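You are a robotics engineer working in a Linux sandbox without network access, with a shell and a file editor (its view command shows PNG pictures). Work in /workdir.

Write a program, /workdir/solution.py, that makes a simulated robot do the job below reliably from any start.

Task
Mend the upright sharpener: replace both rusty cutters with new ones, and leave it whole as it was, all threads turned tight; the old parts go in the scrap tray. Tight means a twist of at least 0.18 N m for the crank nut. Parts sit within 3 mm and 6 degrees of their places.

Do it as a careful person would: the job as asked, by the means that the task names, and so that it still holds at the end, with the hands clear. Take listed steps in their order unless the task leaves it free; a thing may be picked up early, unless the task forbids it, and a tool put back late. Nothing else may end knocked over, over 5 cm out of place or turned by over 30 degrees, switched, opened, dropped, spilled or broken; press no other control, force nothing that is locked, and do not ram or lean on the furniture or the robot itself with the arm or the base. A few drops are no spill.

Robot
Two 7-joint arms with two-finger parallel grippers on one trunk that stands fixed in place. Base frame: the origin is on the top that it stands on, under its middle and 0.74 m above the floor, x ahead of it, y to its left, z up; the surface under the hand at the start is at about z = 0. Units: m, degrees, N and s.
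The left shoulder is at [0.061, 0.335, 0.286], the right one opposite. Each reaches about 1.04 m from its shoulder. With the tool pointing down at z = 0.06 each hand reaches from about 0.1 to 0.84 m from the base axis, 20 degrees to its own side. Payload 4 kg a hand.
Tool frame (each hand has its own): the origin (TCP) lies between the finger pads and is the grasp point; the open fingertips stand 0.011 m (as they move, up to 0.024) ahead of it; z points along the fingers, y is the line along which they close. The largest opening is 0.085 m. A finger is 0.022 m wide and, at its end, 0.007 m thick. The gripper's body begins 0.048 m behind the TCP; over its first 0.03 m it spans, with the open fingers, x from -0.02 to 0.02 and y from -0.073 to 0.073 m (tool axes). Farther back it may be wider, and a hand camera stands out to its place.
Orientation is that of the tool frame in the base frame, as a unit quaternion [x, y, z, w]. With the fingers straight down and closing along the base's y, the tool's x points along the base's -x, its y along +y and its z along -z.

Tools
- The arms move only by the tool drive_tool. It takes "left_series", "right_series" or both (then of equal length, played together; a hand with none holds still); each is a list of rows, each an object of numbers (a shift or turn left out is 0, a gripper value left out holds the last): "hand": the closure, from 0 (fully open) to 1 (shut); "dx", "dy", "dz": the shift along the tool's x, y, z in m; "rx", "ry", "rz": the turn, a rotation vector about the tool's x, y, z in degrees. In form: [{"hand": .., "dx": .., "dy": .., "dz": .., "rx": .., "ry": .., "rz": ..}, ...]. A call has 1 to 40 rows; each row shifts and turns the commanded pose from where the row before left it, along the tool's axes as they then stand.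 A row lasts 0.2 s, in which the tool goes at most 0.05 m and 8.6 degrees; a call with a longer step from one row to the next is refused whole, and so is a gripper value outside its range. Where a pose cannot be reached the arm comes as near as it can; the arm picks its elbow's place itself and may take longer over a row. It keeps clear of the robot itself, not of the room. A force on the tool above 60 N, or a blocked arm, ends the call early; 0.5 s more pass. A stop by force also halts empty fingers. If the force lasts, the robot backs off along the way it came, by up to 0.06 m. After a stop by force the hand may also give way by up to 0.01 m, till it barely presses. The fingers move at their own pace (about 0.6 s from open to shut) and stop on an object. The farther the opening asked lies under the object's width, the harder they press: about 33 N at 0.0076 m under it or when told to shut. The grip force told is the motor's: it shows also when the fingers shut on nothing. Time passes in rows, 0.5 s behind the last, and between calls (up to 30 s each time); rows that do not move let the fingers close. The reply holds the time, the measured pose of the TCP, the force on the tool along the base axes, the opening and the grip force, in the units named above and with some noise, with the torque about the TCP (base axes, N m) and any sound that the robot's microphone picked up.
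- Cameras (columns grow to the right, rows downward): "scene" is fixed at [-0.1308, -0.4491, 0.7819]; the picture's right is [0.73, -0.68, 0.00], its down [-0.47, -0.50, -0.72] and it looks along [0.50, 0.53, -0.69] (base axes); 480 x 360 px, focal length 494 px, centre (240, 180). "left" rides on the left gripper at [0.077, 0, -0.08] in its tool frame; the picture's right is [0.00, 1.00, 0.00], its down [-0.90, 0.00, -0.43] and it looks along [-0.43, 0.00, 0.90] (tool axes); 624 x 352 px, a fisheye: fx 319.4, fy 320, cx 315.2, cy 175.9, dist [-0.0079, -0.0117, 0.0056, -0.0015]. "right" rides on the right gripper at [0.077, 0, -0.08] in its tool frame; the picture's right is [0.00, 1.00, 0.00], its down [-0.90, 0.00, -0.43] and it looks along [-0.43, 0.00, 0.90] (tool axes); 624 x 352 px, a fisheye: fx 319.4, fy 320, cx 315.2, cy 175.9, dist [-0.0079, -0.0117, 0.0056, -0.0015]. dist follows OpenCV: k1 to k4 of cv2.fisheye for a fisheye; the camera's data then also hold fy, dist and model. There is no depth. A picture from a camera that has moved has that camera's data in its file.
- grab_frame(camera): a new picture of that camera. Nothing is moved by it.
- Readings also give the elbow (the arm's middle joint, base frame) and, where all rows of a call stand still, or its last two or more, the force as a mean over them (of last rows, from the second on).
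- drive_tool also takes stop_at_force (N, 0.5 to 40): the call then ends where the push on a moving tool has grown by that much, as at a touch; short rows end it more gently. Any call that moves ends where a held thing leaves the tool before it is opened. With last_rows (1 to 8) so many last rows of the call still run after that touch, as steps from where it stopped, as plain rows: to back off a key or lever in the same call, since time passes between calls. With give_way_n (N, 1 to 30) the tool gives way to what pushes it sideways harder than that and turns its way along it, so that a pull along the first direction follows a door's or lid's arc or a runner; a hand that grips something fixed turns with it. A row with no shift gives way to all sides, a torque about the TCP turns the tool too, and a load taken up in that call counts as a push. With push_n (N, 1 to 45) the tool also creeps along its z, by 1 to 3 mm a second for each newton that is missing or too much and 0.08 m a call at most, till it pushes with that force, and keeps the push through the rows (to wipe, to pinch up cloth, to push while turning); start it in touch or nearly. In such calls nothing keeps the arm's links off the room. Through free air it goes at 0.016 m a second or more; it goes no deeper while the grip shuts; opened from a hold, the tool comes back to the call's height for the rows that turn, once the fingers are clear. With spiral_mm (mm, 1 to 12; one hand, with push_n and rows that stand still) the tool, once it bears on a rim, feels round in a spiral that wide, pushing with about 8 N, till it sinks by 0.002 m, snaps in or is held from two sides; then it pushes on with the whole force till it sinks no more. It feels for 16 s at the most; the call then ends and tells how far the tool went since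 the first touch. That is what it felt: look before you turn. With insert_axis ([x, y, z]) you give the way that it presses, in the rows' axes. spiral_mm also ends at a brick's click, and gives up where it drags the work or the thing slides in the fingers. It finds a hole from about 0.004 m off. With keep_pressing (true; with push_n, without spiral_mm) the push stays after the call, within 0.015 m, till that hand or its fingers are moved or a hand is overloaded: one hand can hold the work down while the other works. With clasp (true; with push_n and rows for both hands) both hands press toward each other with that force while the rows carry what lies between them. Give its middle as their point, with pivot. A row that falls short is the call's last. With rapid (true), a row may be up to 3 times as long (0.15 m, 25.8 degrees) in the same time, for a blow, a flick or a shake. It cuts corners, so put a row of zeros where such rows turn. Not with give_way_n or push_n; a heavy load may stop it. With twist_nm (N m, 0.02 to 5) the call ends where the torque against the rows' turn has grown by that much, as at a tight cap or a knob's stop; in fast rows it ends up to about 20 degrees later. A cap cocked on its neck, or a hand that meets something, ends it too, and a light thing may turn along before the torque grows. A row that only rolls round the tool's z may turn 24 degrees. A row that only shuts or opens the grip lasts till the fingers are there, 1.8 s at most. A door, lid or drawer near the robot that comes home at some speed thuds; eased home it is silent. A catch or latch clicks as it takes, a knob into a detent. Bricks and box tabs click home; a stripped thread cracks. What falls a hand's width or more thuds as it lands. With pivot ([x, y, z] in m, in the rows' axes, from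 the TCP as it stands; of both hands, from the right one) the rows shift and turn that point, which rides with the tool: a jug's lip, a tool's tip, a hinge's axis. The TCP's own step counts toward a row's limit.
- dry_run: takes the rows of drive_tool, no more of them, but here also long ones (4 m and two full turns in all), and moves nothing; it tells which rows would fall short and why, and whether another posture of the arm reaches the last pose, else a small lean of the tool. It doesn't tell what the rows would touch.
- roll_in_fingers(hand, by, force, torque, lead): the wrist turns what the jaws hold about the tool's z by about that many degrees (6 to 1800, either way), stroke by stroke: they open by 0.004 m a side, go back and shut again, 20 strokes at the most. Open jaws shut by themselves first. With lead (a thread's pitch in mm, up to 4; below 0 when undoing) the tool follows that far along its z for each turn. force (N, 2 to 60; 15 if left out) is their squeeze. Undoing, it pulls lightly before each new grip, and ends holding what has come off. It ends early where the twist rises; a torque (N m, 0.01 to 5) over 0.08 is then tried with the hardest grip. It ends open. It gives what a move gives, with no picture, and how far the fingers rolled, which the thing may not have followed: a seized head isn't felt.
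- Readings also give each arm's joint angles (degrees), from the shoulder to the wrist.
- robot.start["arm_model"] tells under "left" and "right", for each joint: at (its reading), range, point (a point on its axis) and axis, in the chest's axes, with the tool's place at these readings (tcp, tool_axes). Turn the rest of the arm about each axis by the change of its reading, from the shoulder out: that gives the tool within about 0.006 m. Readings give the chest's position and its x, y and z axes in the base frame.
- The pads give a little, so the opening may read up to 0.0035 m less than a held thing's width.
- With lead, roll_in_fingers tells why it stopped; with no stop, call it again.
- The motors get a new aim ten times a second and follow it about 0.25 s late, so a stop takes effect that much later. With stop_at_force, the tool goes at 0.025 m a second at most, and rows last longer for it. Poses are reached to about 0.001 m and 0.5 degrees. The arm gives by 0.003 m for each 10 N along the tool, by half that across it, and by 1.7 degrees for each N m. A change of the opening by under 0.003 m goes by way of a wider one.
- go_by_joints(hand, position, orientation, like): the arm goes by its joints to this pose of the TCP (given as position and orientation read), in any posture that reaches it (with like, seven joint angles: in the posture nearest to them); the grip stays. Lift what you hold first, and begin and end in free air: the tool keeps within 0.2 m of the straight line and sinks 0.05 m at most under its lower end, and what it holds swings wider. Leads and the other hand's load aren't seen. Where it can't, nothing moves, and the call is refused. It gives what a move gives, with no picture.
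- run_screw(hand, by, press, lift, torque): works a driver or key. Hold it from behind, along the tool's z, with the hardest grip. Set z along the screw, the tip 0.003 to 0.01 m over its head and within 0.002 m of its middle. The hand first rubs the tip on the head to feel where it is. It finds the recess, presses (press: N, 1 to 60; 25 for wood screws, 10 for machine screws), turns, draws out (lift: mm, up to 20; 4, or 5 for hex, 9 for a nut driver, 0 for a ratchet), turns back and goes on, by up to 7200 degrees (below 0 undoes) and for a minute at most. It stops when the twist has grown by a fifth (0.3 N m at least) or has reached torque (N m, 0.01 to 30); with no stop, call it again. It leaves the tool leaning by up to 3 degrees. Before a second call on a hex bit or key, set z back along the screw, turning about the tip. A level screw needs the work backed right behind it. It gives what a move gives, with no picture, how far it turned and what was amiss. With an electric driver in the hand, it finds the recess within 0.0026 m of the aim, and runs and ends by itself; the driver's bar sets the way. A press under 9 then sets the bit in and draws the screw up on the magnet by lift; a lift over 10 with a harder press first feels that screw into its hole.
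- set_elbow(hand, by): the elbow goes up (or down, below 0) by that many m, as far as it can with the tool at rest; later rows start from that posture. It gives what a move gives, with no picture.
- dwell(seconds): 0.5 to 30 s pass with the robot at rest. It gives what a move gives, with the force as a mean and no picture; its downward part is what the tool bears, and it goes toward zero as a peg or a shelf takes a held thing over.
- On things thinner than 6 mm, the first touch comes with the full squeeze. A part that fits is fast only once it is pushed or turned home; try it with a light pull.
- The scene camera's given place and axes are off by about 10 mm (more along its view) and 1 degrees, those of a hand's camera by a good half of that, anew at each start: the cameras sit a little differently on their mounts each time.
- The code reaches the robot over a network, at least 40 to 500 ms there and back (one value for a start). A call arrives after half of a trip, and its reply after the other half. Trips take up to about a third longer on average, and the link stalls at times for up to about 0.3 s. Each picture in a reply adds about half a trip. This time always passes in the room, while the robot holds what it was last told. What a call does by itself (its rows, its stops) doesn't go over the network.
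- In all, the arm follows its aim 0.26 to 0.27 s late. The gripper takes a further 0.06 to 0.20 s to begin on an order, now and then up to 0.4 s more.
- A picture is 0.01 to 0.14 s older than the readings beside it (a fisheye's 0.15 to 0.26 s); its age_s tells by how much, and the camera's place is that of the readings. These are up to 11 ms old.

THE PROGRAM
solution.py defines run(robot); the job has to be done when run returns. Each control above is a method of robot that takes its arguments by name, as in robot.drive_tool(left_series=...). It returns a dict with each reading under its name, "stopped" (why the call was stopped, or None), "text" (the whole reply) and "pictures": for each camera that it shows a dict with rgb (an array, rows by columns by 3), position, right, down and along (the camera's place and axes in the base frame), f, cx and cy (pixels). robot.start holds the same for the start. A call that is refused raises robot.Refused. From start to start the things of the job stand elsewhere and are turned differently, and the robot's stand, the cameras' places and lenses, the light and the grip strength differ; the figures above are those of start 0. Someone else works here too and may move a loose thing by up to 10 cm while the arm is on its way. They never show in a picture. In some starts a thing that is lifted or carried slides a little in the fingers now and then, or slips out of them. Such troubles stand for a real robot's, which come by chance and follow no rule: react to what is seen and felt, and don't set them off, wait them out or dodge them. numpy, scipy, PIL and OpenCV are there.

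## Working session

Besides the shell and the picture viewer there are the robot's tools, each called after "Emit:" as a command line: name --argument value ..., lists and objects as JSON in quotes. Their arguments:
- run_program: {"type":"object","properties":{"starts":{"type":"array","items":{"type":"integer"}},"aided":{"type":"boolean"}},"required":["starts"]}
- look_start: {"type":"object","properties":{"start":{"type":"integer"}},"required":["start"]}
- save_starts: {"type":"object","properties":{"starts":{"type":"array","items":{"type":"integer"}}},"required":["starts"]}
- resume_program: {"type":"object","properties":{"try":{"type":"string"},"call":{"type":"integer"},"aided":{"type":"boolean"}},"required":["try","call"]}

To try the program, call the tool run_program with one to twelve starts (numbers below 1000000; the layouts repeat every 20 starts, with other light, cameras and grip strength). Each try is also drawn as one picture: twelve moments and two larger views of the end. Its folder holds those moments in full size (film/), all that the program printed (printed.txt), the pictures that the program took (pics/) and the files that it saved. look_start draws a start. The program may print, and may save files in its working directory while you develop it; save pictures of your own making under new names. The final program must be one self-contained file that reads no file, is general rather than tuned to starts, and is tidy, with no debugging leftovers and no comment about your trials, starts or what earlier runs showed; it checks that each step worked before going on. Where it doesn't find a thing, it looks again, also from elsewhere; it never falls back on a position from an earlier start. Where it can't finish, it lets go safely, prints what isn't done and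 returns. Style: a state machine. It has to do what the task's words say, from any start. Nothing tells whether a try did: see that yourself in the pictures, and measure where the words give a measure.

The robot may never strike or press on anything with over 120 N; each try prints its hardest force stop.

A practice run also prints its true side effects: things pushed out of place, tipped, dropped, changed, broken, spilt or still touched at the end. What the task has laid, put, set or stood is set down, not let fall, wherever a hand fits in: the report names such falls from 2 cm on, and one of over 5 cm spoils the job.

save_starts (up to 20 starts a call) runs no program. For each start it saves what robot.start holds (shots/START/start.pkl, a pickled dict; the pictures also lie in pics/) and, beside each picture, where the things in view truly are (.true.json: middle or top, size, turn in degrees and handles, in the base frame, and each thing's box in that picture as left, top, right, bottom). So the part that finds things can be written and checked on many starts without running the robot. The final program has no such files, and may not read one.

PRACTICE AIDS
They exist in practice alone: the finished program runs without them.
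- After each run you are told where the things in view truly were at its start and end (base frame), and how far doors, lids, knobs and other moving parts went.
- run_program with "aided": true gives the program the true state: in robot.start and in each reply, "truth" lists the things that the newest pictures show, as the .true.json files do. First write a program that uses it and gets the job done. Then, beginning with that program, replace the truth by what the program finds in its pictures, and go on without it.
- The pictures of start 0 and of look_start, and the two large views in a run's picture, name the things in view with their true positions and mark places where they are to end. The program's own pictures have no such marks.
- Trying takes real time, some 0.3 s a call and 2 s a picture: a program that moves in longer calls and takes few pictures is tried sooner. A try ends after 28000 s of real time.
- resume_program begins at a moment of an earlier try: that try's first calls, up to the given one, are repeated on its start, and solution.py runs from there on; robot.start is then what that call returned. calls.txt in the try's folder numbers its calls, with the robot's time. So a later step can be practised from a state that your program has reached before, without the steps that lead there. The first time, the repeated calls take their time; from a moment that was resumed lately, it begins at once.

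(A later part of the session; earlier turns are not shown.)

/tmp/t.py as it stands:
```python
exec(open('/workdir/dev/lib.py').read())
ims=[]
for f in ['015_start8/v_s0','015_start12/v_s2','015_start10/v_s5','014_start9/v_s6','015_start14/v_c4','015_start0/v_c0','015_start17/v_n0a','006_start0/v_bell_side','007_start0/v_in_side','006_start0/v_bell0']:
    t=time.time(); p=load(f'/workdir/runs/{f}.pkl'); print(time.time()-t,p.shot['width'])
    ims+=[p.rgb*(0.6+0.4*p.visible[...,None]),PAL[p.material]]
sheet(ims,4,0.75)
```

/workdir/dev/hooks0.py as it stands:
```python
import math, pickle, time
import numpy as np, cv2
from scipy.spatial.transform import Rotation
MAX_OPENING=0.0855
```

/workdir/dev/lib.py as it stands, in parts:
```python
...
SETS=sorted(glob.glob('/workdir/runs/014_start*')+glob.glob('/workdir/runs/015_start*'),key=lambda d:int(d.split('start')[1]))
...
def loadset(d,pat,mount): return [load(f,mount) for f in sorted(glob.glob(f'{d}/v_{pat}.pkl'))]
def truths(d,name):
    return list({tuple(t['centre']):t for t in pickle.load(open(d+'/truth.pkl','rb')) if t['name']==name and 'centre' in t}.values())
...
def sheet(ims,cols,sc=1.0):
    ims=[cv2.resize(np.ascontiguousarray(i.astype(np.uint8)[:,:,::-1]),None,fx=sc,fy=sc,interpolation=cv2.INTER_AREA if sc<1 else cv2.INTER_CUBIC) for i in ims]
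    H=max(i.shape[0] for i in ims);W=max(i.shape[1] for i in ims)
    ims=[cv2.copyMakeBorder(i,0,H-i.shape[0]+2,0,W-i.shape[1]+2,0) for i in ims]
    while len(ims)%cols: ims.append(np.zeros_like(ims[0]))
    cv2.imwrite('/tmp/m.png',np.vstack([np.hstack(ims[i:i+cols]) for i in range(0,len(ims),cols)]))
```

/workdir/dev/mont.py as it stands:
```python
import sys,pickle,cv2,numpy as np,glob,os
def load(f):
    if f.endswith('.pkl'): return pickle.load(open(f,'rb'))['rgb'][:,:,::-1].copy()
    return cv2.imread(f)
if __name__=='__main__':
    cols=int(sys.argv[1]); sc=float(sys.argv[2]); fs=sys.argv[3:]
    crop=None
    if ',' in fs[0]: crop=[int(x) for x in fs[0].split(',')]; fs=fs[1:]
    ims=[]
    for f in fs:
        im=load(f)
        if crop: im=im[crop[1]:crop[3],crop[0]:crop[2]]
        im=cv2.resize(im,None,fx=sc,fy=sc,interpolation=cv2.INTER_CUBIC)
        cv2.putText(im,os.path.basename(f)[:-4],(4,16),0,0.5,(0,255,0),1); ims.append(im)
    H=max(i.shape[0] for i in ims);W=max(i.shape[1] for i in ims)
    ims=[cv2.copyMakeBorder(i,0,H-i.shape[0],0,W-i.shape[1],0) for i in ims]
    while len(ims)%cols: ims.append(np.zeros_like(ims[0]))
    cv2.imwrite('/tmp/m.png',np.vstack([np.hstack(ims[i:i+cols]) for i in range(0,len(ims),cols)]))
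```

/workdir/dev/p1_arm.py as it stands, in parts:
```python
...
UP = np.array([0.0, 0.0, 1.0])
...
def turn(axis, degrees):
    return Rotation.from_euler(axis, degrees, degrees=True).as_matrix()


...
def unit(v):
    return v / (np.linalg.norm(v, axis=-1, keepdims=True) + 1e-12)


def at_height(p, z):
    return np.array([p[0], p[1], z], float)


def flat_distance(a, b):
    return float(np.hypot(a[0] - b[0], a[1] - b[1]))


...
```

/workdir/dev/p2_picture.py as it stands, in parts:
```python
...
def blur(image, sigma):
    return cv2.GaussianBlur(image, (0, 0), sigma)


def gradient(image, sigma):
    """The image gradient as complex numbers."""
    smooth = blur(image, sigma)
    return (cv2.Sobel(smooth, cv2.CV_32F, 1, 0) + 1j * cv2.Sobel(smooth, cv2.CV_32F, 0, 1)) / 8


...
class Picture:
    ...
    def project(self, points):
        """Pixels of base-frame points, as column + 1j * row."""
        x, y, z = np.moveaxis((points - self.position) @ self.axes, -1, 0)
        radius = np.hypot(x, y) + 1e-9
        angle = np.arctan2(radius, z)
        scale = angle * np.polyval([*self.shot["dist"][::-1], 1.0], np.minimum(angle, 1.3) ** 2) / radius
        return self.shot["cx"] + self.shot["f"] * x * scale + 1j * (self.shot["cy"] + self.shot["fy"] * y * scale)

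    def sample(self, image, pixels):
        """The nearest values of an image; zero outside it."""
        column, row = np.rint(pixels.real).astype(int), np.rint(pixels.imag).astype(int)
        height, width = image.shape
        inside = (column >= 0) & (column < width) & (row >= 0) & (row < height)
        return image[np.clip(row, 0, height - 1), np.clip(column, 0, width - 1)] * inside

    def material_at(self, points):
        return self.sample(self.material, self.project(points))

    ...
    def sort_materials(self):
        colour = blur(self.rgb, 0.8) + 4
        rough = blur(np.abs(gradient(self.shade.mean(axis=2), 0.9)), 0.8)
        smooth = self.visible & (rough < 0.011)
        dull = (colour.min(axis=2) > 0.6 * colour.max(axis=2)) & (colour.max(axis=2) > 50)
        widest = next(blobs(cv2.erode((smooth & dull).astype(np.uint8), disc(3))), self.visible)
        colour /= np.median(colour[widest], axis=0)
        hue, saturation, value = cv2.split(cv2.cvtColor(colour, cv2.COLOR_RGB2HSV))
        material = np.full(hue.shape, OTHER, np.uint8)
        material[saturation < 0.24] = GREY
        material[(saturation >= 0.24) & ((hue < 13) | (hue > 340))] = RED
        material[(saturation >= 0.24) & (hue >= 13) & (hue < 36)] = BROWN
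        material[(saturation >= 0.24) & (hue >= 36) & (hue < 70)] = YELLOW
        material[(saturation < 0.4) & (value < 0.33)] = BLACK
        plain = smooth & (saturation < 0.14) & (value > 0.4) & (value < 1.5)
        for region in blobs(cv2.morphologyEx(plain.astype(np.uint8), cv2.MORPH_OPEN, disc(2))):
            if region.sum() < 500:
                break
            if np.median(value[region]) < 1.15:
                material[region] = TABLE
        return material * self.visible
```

View /tmp/m.png

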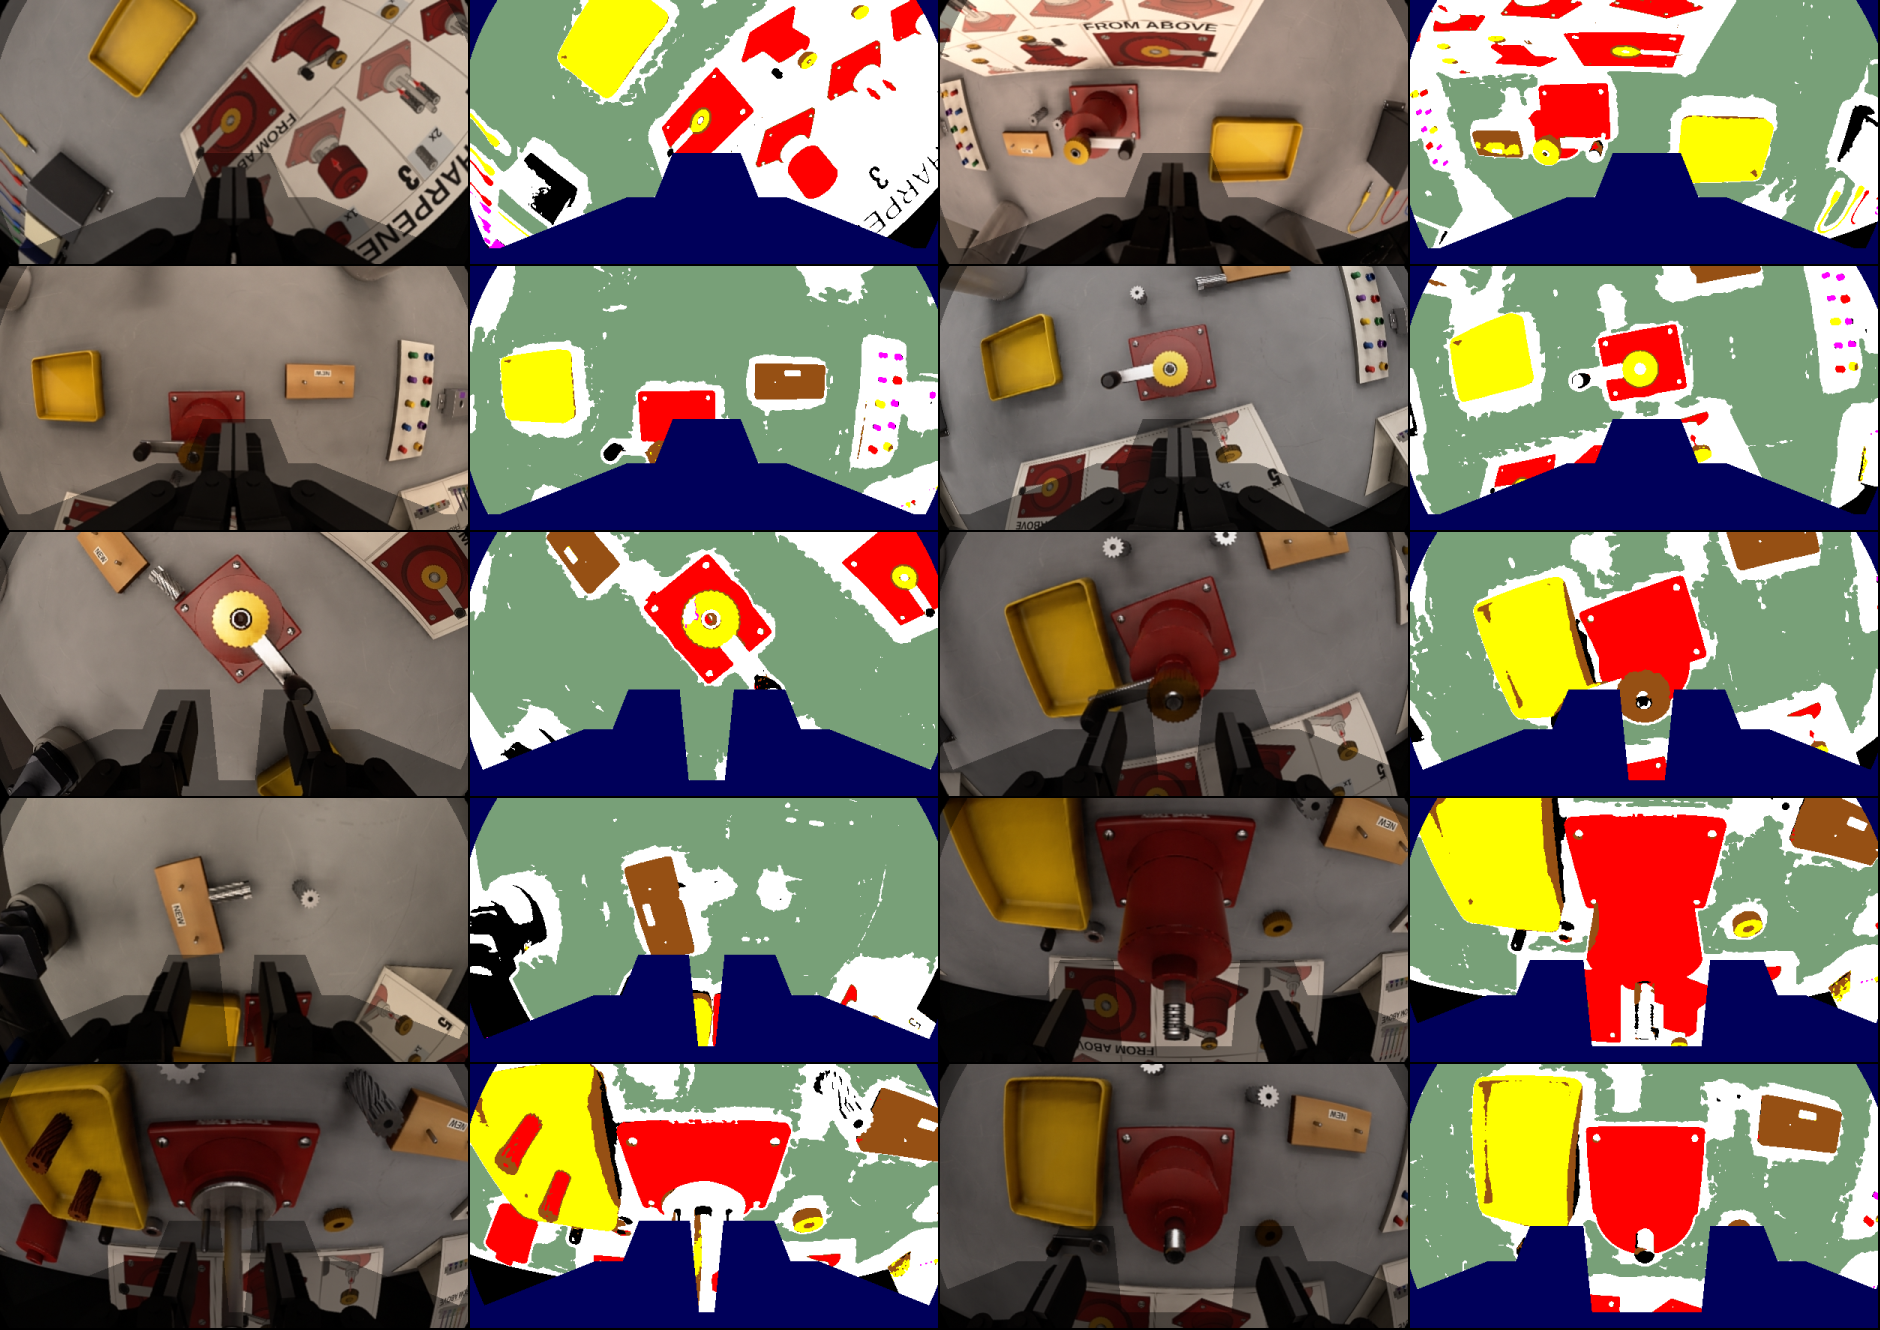

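```bash
cd /workdir && python3 - <<'E'
s=open('dev/p2_picture.py').read()
s=s.replace("""        rough = blur(np.abs(gradient(self.shade.mean(axis=2), 0.9)), 0.8)
        smooth = self.visible & (rough < 0.011)
""","""        grey = self.shade.mean(axis=2)
        slope = gradient(grey, 0.9)
        rough = blur(np.abs(slope - gradient(grey, 2.0)), 1.0)
        smooth = self.visible & (rough < 0.008) & (np.abs(slope) < 0.03)
""")
s=s.replace('''    def material_at(self''','''    def edges_at(self, pixels, sigma):
        """Edge strength up to about 1, whatever the contrast; its phase is twice the edge's normal."""
        sigma = max(0.8, round(sigma * 2) / 2)
        if sigma not in self.edge_maps:
            slope = gradient(self.shade, sigma) * sigma
            around = blur((np.abs(slope) ** 2).mean(axis=2), 2.5 * sigma)
            field = (slope ** 2).mean(axis=2) / (2.5 * around + 0.02 ** 2)
            self.edge_maps[sigma] = np.dstack([field.real, field.imag]).astype(np.float32)
        columns, rows = pixels.real.astype(np.float32), pixels.imag.astype(np.float32)
        return cv2.remap(self.edge_maps[sigma], columns, rows, cv2.INTER_LINEAR) @ np.array([1, 1j], np.complex64)

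    def material_at(self''')
open('dev/p2_picture.py','w').write(s)
E
python3 /tmp/t.py >/dev/null; cp /tmp/m.png /tmp/m1.png; python3 dev/mont.py 4 1.5 160,60,470,352 runs/00[56]_start0/v_{nut_held,crank_grip,crank_lift,crank_down,crank_table,bell_grip,bell_up,bell_table,in0,in_top}.pkl runs/007_start0/v_{new_held,new_over,new_in,old0,old_up0}.pkl 2>&1 | tail -1; cp /tmp/m.png /tmp/m2.png; python3 dev/mont.py 4 1.5 160,60,470,352 runs/005_start0/v_{nut_held,nut_table,crank_grip,crank_lift,crank_down,crank_table,bell_grip,bell_up,bell_table,in0,in_top}.pkl runs/007_start0/v_{new_held,new_over,new_in,old0,old_up0}.pkl
```

```text
(no output)
```

View /tmp/m1.png

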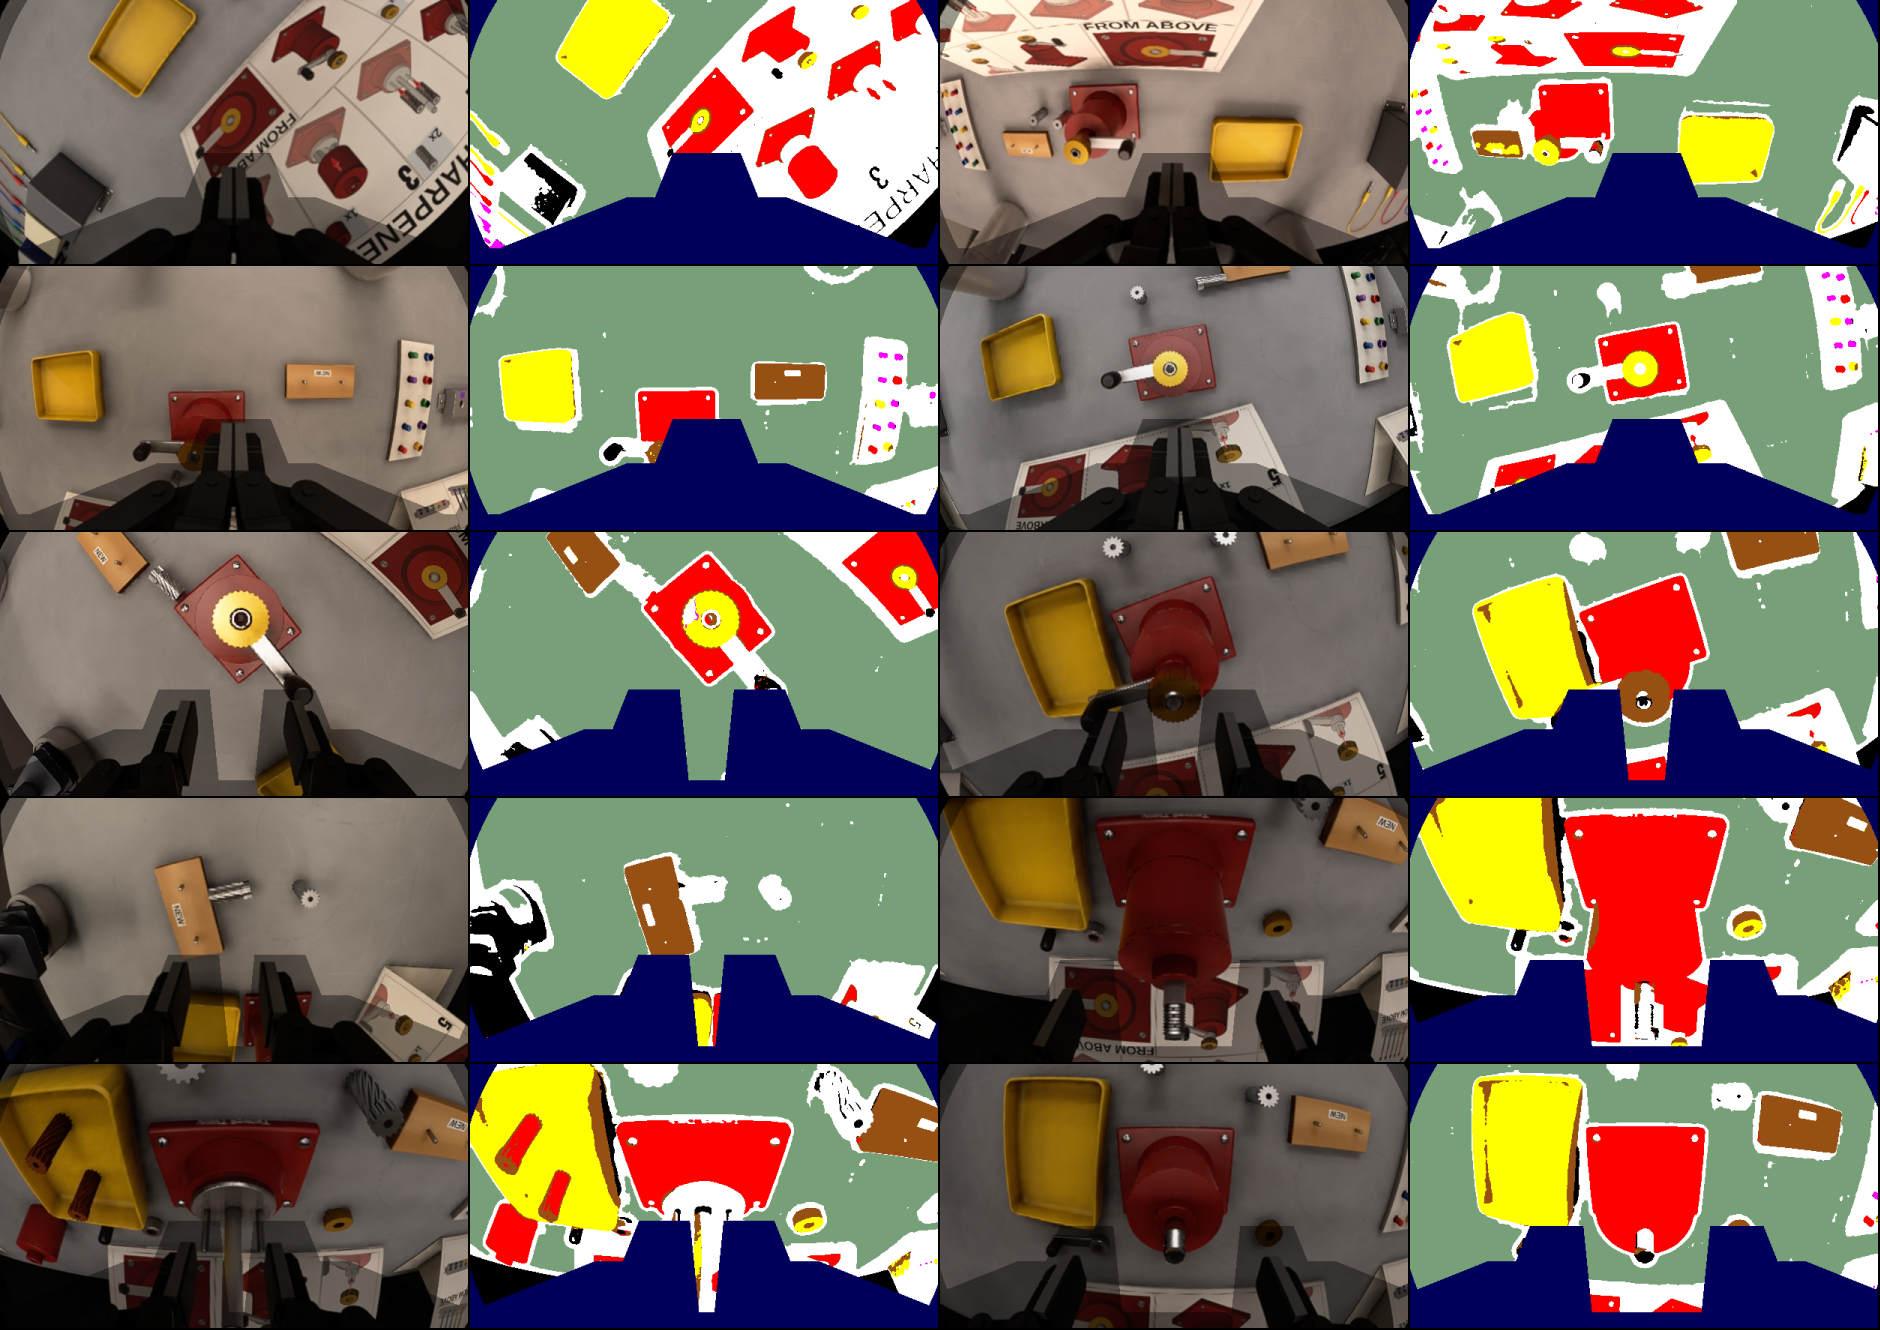

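View /tmp/m.png

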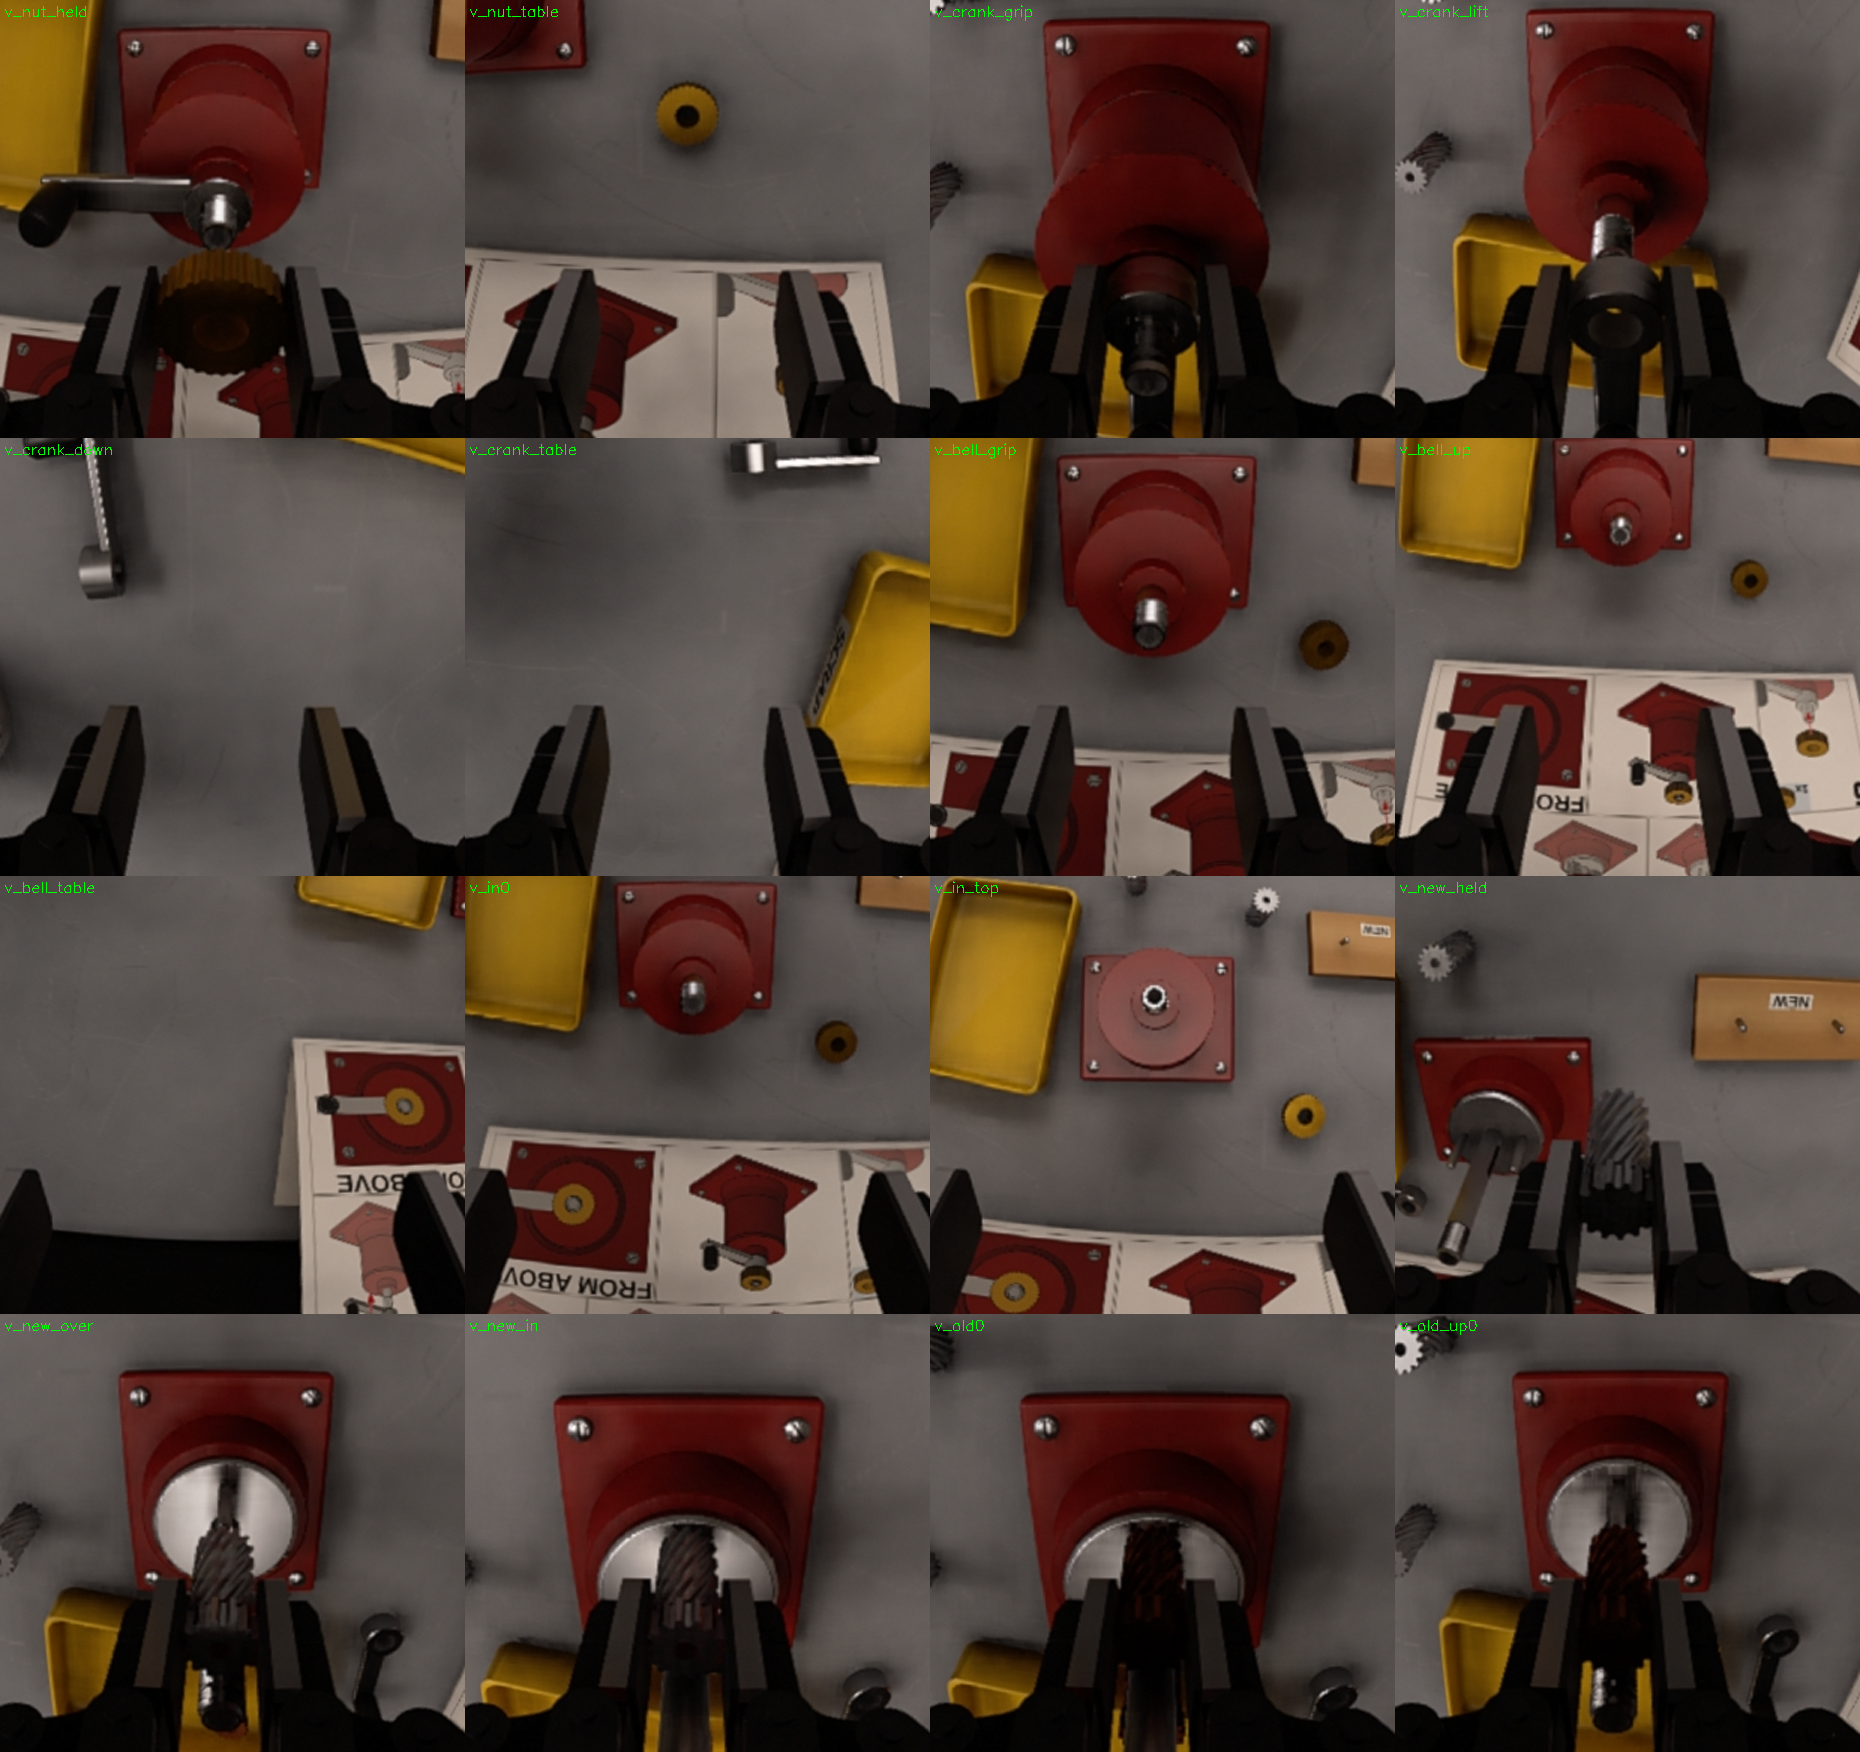

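```bash
cd /workdir && cat > dev/p3_shapes.py <<'E'
# ---------------------------------------------------------------- shapes, and finding them by their edges

def lift(xy, z):
    return np.stack(np.broadcast_arrays(xy.real, xy.imag, z), axis=-1)


class Prism:
    """A convex upright prism, in millimetres. With no height it is just a line on a surface."""

    def __init__(self, corners, low, high, weight=1.0):
        self.corners, self.low, self.high, self.weight = np.array(corners) / 1000, low / 1000, high / 1000, weight
        self.outward = -1j * np.exp(1j * np.angle(np.roll(self.corners, -1) - self.corners))
        self.normals = np.vstack([lift(self.outward, 0), UP, -UP])
        self.limits = np.r_[(self.corners * self.outward.conj()).real, self.high, -self.low]

    def edges(self, eye):
        """Both ends of the rims' segments and of the silhouette's sides."""
        here, after = self.corners, np.roll(self.corners, -1)
        facing = ((complex(*eye[:2]) - here) * self.outward.conj()).real > 0
        grazed = here[facing != np.roll(facing, 1)]
        return (np.vstack([lift(here, self.low), lift(here, self.high), lift(grazed, self.low)]),
                np.vstack([lift(after, self.low), lift(after, self.high), lift(grazed, self.high)]))

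    def hides(self, points, eye):
        room = self.limits - 0.0003 - points @ self.normals.T
        rate = (eye - points) @ self.normals.T + 1e-12
        enter = np.where(rate < 0, room / rate, 0).max(axis=1)
        leave = np.where(rate > 0, room / rate, 1).min(axis=1)
        return enter < leave


def cylinder(radius, low, high, at=0, weight=1.0):
    return Prism(at + radius * np.exp(2j * np.pi * np.arange(24) / 24), low, high, weight)


def box(length, width, low, high, at=0, weight=1.0):
    corners = np.array([complex(x * length, y * width) for x, y in ((1, 1), (-1, 1), (-1, -1), (1, -1))])
    return Prism(at + corners / 2, low, high, weight)


def outline(shape, eye, count=160):
    """Points spread over the edges that the eye sees, with their tangents."""
    edges = [prism.edges(eye) for prism in shape]
    starts, ends = (np.vstack(part) for part in zip(*edges))
    weights = np.concatenate([np.full(len(e[0]), prism.weight) for e, prism in zip(edges, shape)])
    run = np.r_[0, np.cumsum(np.linalg.norm(ends - starts, axis=1) * weights)]
    along = (np.arange(count) + 0.5) / count * run[-1]
    i = np.searchsorted(run, along) - 1
    points = starts[i] + ((along - run[i]) / (run[i + 1] - run[i]))[:, None] * (ends - starts)[i]
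    seen = ~np.any([prism.hides(points, eye) for prism in shape], axis=0)
    return points[seen], unit(ends - starts)[i][seen]


def edge_agreement(shape, pictures, origin, axes, shifts, softness):
    """How well the pictures' edges bear out the shape at each shift from the origin: 0 to about 1."""
    total, weight = np.zeros(len(shifts)), 1e-9
    for picture in pictures:
        points, tangents = outline(shape, axes.T @ (picture.position - origin))
        points = origin + points @ axes.T
        pixels = picture.project(points)
        direction = picture.project(points + 0.001 * tangents @ axes.T) - pixels
        slide = np.array([picture.project(points + 0.001 * axis) - pixels for axis in np.eye(3)]) * 1000
        keep = picture.sample(picture.visible, pixels)
        if keep.sum() < 0.3 * len(keep) or not keep.any():
            continue
        scale = picture.shot["f"] / np.linalg.norm(points.mean(axis=0) - picture.position)
        found = picture.edges_at(pixels[keep] + shifts @ slide[:, keep], softness * scale)
        length = np.abs(direction[keep]) + 1e-9
        total -= (found @ (direction[keep].conj() ** 2 / length)).real
        weight += length.sum()
    return total / weight


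def flat_shifts(reach, step):
    ticks = np.arange(-round(reach / step), round(reach / step) + 1) * step
    grid = (ticks[:, None] + 1j * ticks).ravel()
    return lift(grid[np.abs(grid) <= reach + step], 0)


def match(shape, pictures, origin, axes, reach, turns=(0,), softness=0.0006):
    """Slide and turn a shape on the level till it fits best. Returns (agreement, origin, axes)."""
    coarse = max(softness, reach / 25)
    stages = [(reach, coarse, turns)]
    swing = abs(turns[1] - turns[0]) / 2 if len(turns) > 1 else 0
    for span, step in ((2 * coarse, coarse / 2), (coarse / 2, 0.00015)):
        stages.append((span, step, (-swing, -swing / 2, 0, swing / 2, swing) if swing else (0,)))
        swing /= 3
    for span, step, angles in stages:
        shifts = flat_shifts(span, step)
        scores = np.array([edge_agreement(shape, pictures, origin, turn("z", angle) @ axes, shifts, max(softness, step))
                           for angle in angles])
        i, k = np.unravel_index(scores.argmax(), scores.shape)
        origin, axes = origin + shifts[k], turn("z", angles[i]) @ axes
    return scores[i, k], origin, axes
E
cat >> dev/lib.py <<'E'
def overlay(p,shape,origin,axes,sc=3,half=None):
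    pts,_=outline(shape,axes.T@(p.position-origin),500); px=p.project(origin+pts@axes.T)
    c=px.mean(); half=half or int(max(np.abs(px-c).max()+12,30))
    M=np.array([[sc,0,-sc*(c.real-half)],[0,sc,-sc*(c.imag-half)]])
    im=cv2.warpAffine(np.clip(255*(p.rgb/255)**0.75,0,255).astype(np.uint8),M,(int(2*half*sc),)*2,flags=cv2.INTER_CUBIC)
    for q in px[::2]:
        u=M@[q.real,q.imag,1]; cv2.circle(im,(int(round(u[0])),int(round(u[1]))),0,(0,255,255),-1)
    return im
E
cat > /tmp/t.py <<'E'
exec(open('/workdir/dev/lib.py').read())
from scipy.optimize import least_squares
I=np.eye(3)
PLATE=[box(84,100,0,7),cylinder(33,7,95,weight=0.3)]
NUT=[cylinder(15.7,116,131),cylinder(6,131,131,weight=2)]
ims=[]
for d in SETS:
    m=np.zeros(6); P=loadset(d,'c*',m)+loadset(d,'s*',m); c=at_height(truths(d,'crank nut')[0]['centre'],0)
    obs=[]
    for p in P:
        if flat_distance(p.position,c)>0.25: continue
        s,o,_=match(PLATE,[p],c,I,0.016)
        if s>0.2:
            # screws by blob
            red=(p.rgb[...,0]-p.rgb[...,1])/(p.rgb[...,0]+p.rgb[...,1]+20)
            for k,q in enumerate([(1,1),(1,-1),(-1,1),(-1,-1)]):
                w=o+[q[0]*0.034,q[1]*0.042,0.009]
                if cylinder(36,0,100).hides((w-o)[None],p.position-o)[0]: continue
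                s2,o2,_=match([cylinder(3.3,0,0)],[p],w,I,0.003)
                if s2>0.3: obs.append((p,k,p.project(o2),s2))
        s3,o,_=match(NUT,[p],c,I,0.014)
        if s3>0.25: obs.append((p,4,p.project(o+[0,0,0.131]),s3))
    def res(x,lens):
        m[:]=x[:6]; r=[]
        for p,k,u,s in obs:
            q=[(1,1),(1,-1),(-1,1),(-1,-1),(0,0)][k]
            w=np.array([x[6]+q[0]*x[8],x[7]+q[1]*x[9],x[10] if k<4 else 0.131]); e=p.project(w); cc=complex(p.shot['cx'],p.shot['cy']); e=cc+(e-cc)*(1+x[11]*lens)-u; r+=[e.real,e.imag]
        return np.r_[r,x[11]*1]
    for lens in (0,1):
        r=least_squares(res,np.r_[np.zeros(6),c[:2],0.034,0.042,0.009,0],loss='soft_l1',f_scale=0.3,x_scale=0.001,args=(lens,))
        print(d[-7:],len(obs),sum(o[1]==4 for o in obs),np.round(r.x[:3]*1000,1),np.round(np.degrees(r.x[3:6]),2),np.round((r.x[6:8]-c[:2])*1000,2),np.round(r.x[8:]*1000,1),'med',np.round(np.percentile(np.abs(r.fun),[50,90,100]),2))
    res(r.x,0)
    if len(ims)<6:
        ims+=[overlay(P[i],PLATE+NUT+[cylinder(3.3,9,9,at=complex(a*34,b*42)) for a in (1,-1) for b in (1,-1)],at_height(r.x[6:8],0),I,2.5,120) for i in (0,2,4)]
sheet(ims,3)
E
time python3 /tmp/t.py
```

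```text
_start0 18 9 [ 1.7 -2.8  7.5] [ 0.62  0.4  -0.38] [0.34 0.12] [35.5 45.9  9.9  0. ] med [0.35 1.42 4.23]
_start0 18 9 [ 1.7 -2.9  6.7] [ 0.61  0.4  -0.38] [0.34 0.12] [35.5 46.   9.8  2.9] med [0.32 1.44 4.25]
_start1 21 9 [ 8.6  1.5 -1.7] [0.04 0.64 0.19] [0.65 0.1 ] [35.4 46.1  9.6  0. ] med [0.18 1.04 4.19]
_start1 21 9 [8.5 1.5 1.1] [0.01 0.65 0.21] [0.63 0.06] [35.4 45.9 10.2 -9.9] med [0.16 1.06 4.01]
_start6 17 9 [-0.1  0.8  5. ] [-0.04 -0.01 -0.07] [-0.41  0.3 ] [35.1 46.  11.1  0. ] med [0.41 1.46 2.6 ]
_start6 17 9 [-0.1  0.9  6.8] [-0.   -0.01 -0.07] [-0.43  0.25] [35.2 45.9 11.1 -6.9] med [0.34 1.41 2.67]
_start8 17 9 [-0.4  1.9  4.1] [0.49 0.81 0.05] [-0.28 -0.59] [35.  46.1 10.6  0. ] med [0.26 1.79 3.91]
_start8 17 9 [-0.4  1.9  3.6] [0.5  0.8  0.05] [-0.28 -0.58] [35.  46.1 10.6  2.1] med [0.23 1.81 3.94]
_start9 17 7 [-1.2  1.6  0.6] [-0.48  0.    0.54] [-0.16  0.4 ] [35.4 46.1 10.5  0. ] med [0.22 1.05 1.69]
_start9 17 7 [-1.2  1.6  1.6] [-0.48  0.01  0.54] [-0.18  0.39] [35.4 46.1 10.8 -3.6] med [0.2  1.06 1.72]
start10 20 9 [1.1 5.1 1.1] [0.05 0.34 0.26] [-1.16 -0.33] [35.7 46.2 11.   0. ] med [0.36 0.95 1.57]
start10 20 9 [1.1 5.1 1.2] [0.05 0.34 0.26] [-1.16 -0.33] [35.7 46.2 11.  -0.2] med [0.36 0.96 1.57]
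start11 15 7 [-5.4  2.5  5.7] [-0.47 -0.01  0.31] [0.09 0.5 ] [35.5 45.9 10.1  0. ] med [0.44 1.8  3.99]
start11 15 7 [-5.5  2.2  8.2] [-0.58  0.04  0.19] [0.06 0.45] [ 35.4  45.9  10.9 -10.6] med [0.36 1.61 3.67]
start12 25 10 [  2.1  -0.2 -12.3] [-0.36  0.05 -0.38] [-1.46 -0.22] [35.9 46.2 11.4  0. ] med [0.36 1.07 2.27]
start12 25 10 [  2.   -0.1 -16.3] [-0.32  0.07 -0.41] [-1.52 -0.2 ] [36.  46.3 10.9 14.1] med [0.38 0.87 2.65]
start14 19 9 [-2.8 -0.5  2.7] [-0.4   0.28 -0.34] [-0.37  0.3 ] [35.6 46.2 10.7  0. ] med [0.35 1.35 3.37]
start14 19 9 [-2.8 -0.5  2.6] [-0.39  0.28 -0.33] [-0.37  0.3 ] [35.6 46.2 10.7  0.6] med [0.37 1.34 3.38]
start15 28 6 [ -1.8   3.4 -16.9] [-0.19  0.63  0.36] [-1.06 -0.29] [36.1 46.  10.4  0. ] med [0.29 0.82 2.94]
start15 28 6 [ -1.8   3.2 -15.8] [-0.23  0.62  0.36] [-1.05 -0.3 ] [36.1 46.  10.5 -3.3] med [0.28 0.81 3.16]
start17 19 9 [5.8 2.2 3.6] [-0.2   0.26  0.37] [0.7  0.24] [35.5 46.1 10.5  0. ] med [0.23 1.44 3.16]
start17 19 9 [5.8 2.2 4.1] [-0.21  0.27  0.37] [0.7  0.23] [35.5 46.1 10.6 -2.4] med [0.22 1.42 3.12]
start19 19 10 [ 0.8  0.8 15.7] [-0.32  0.32  0.06] [ 0.56 -0.34] [34.4 46.2  9.8  0. ] med [0.35 3.05 4.05]
start19 19 10 [ 0.8  0.9 18.1] [-0.32  0.31  0.06] [ 0.51 -0.35] [34.5 46.1  9.8 -9.4] med [0.43 3.06 4.2 ]
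real	0m27.378s
user	0m36.851s
sys	0m0.686s
```

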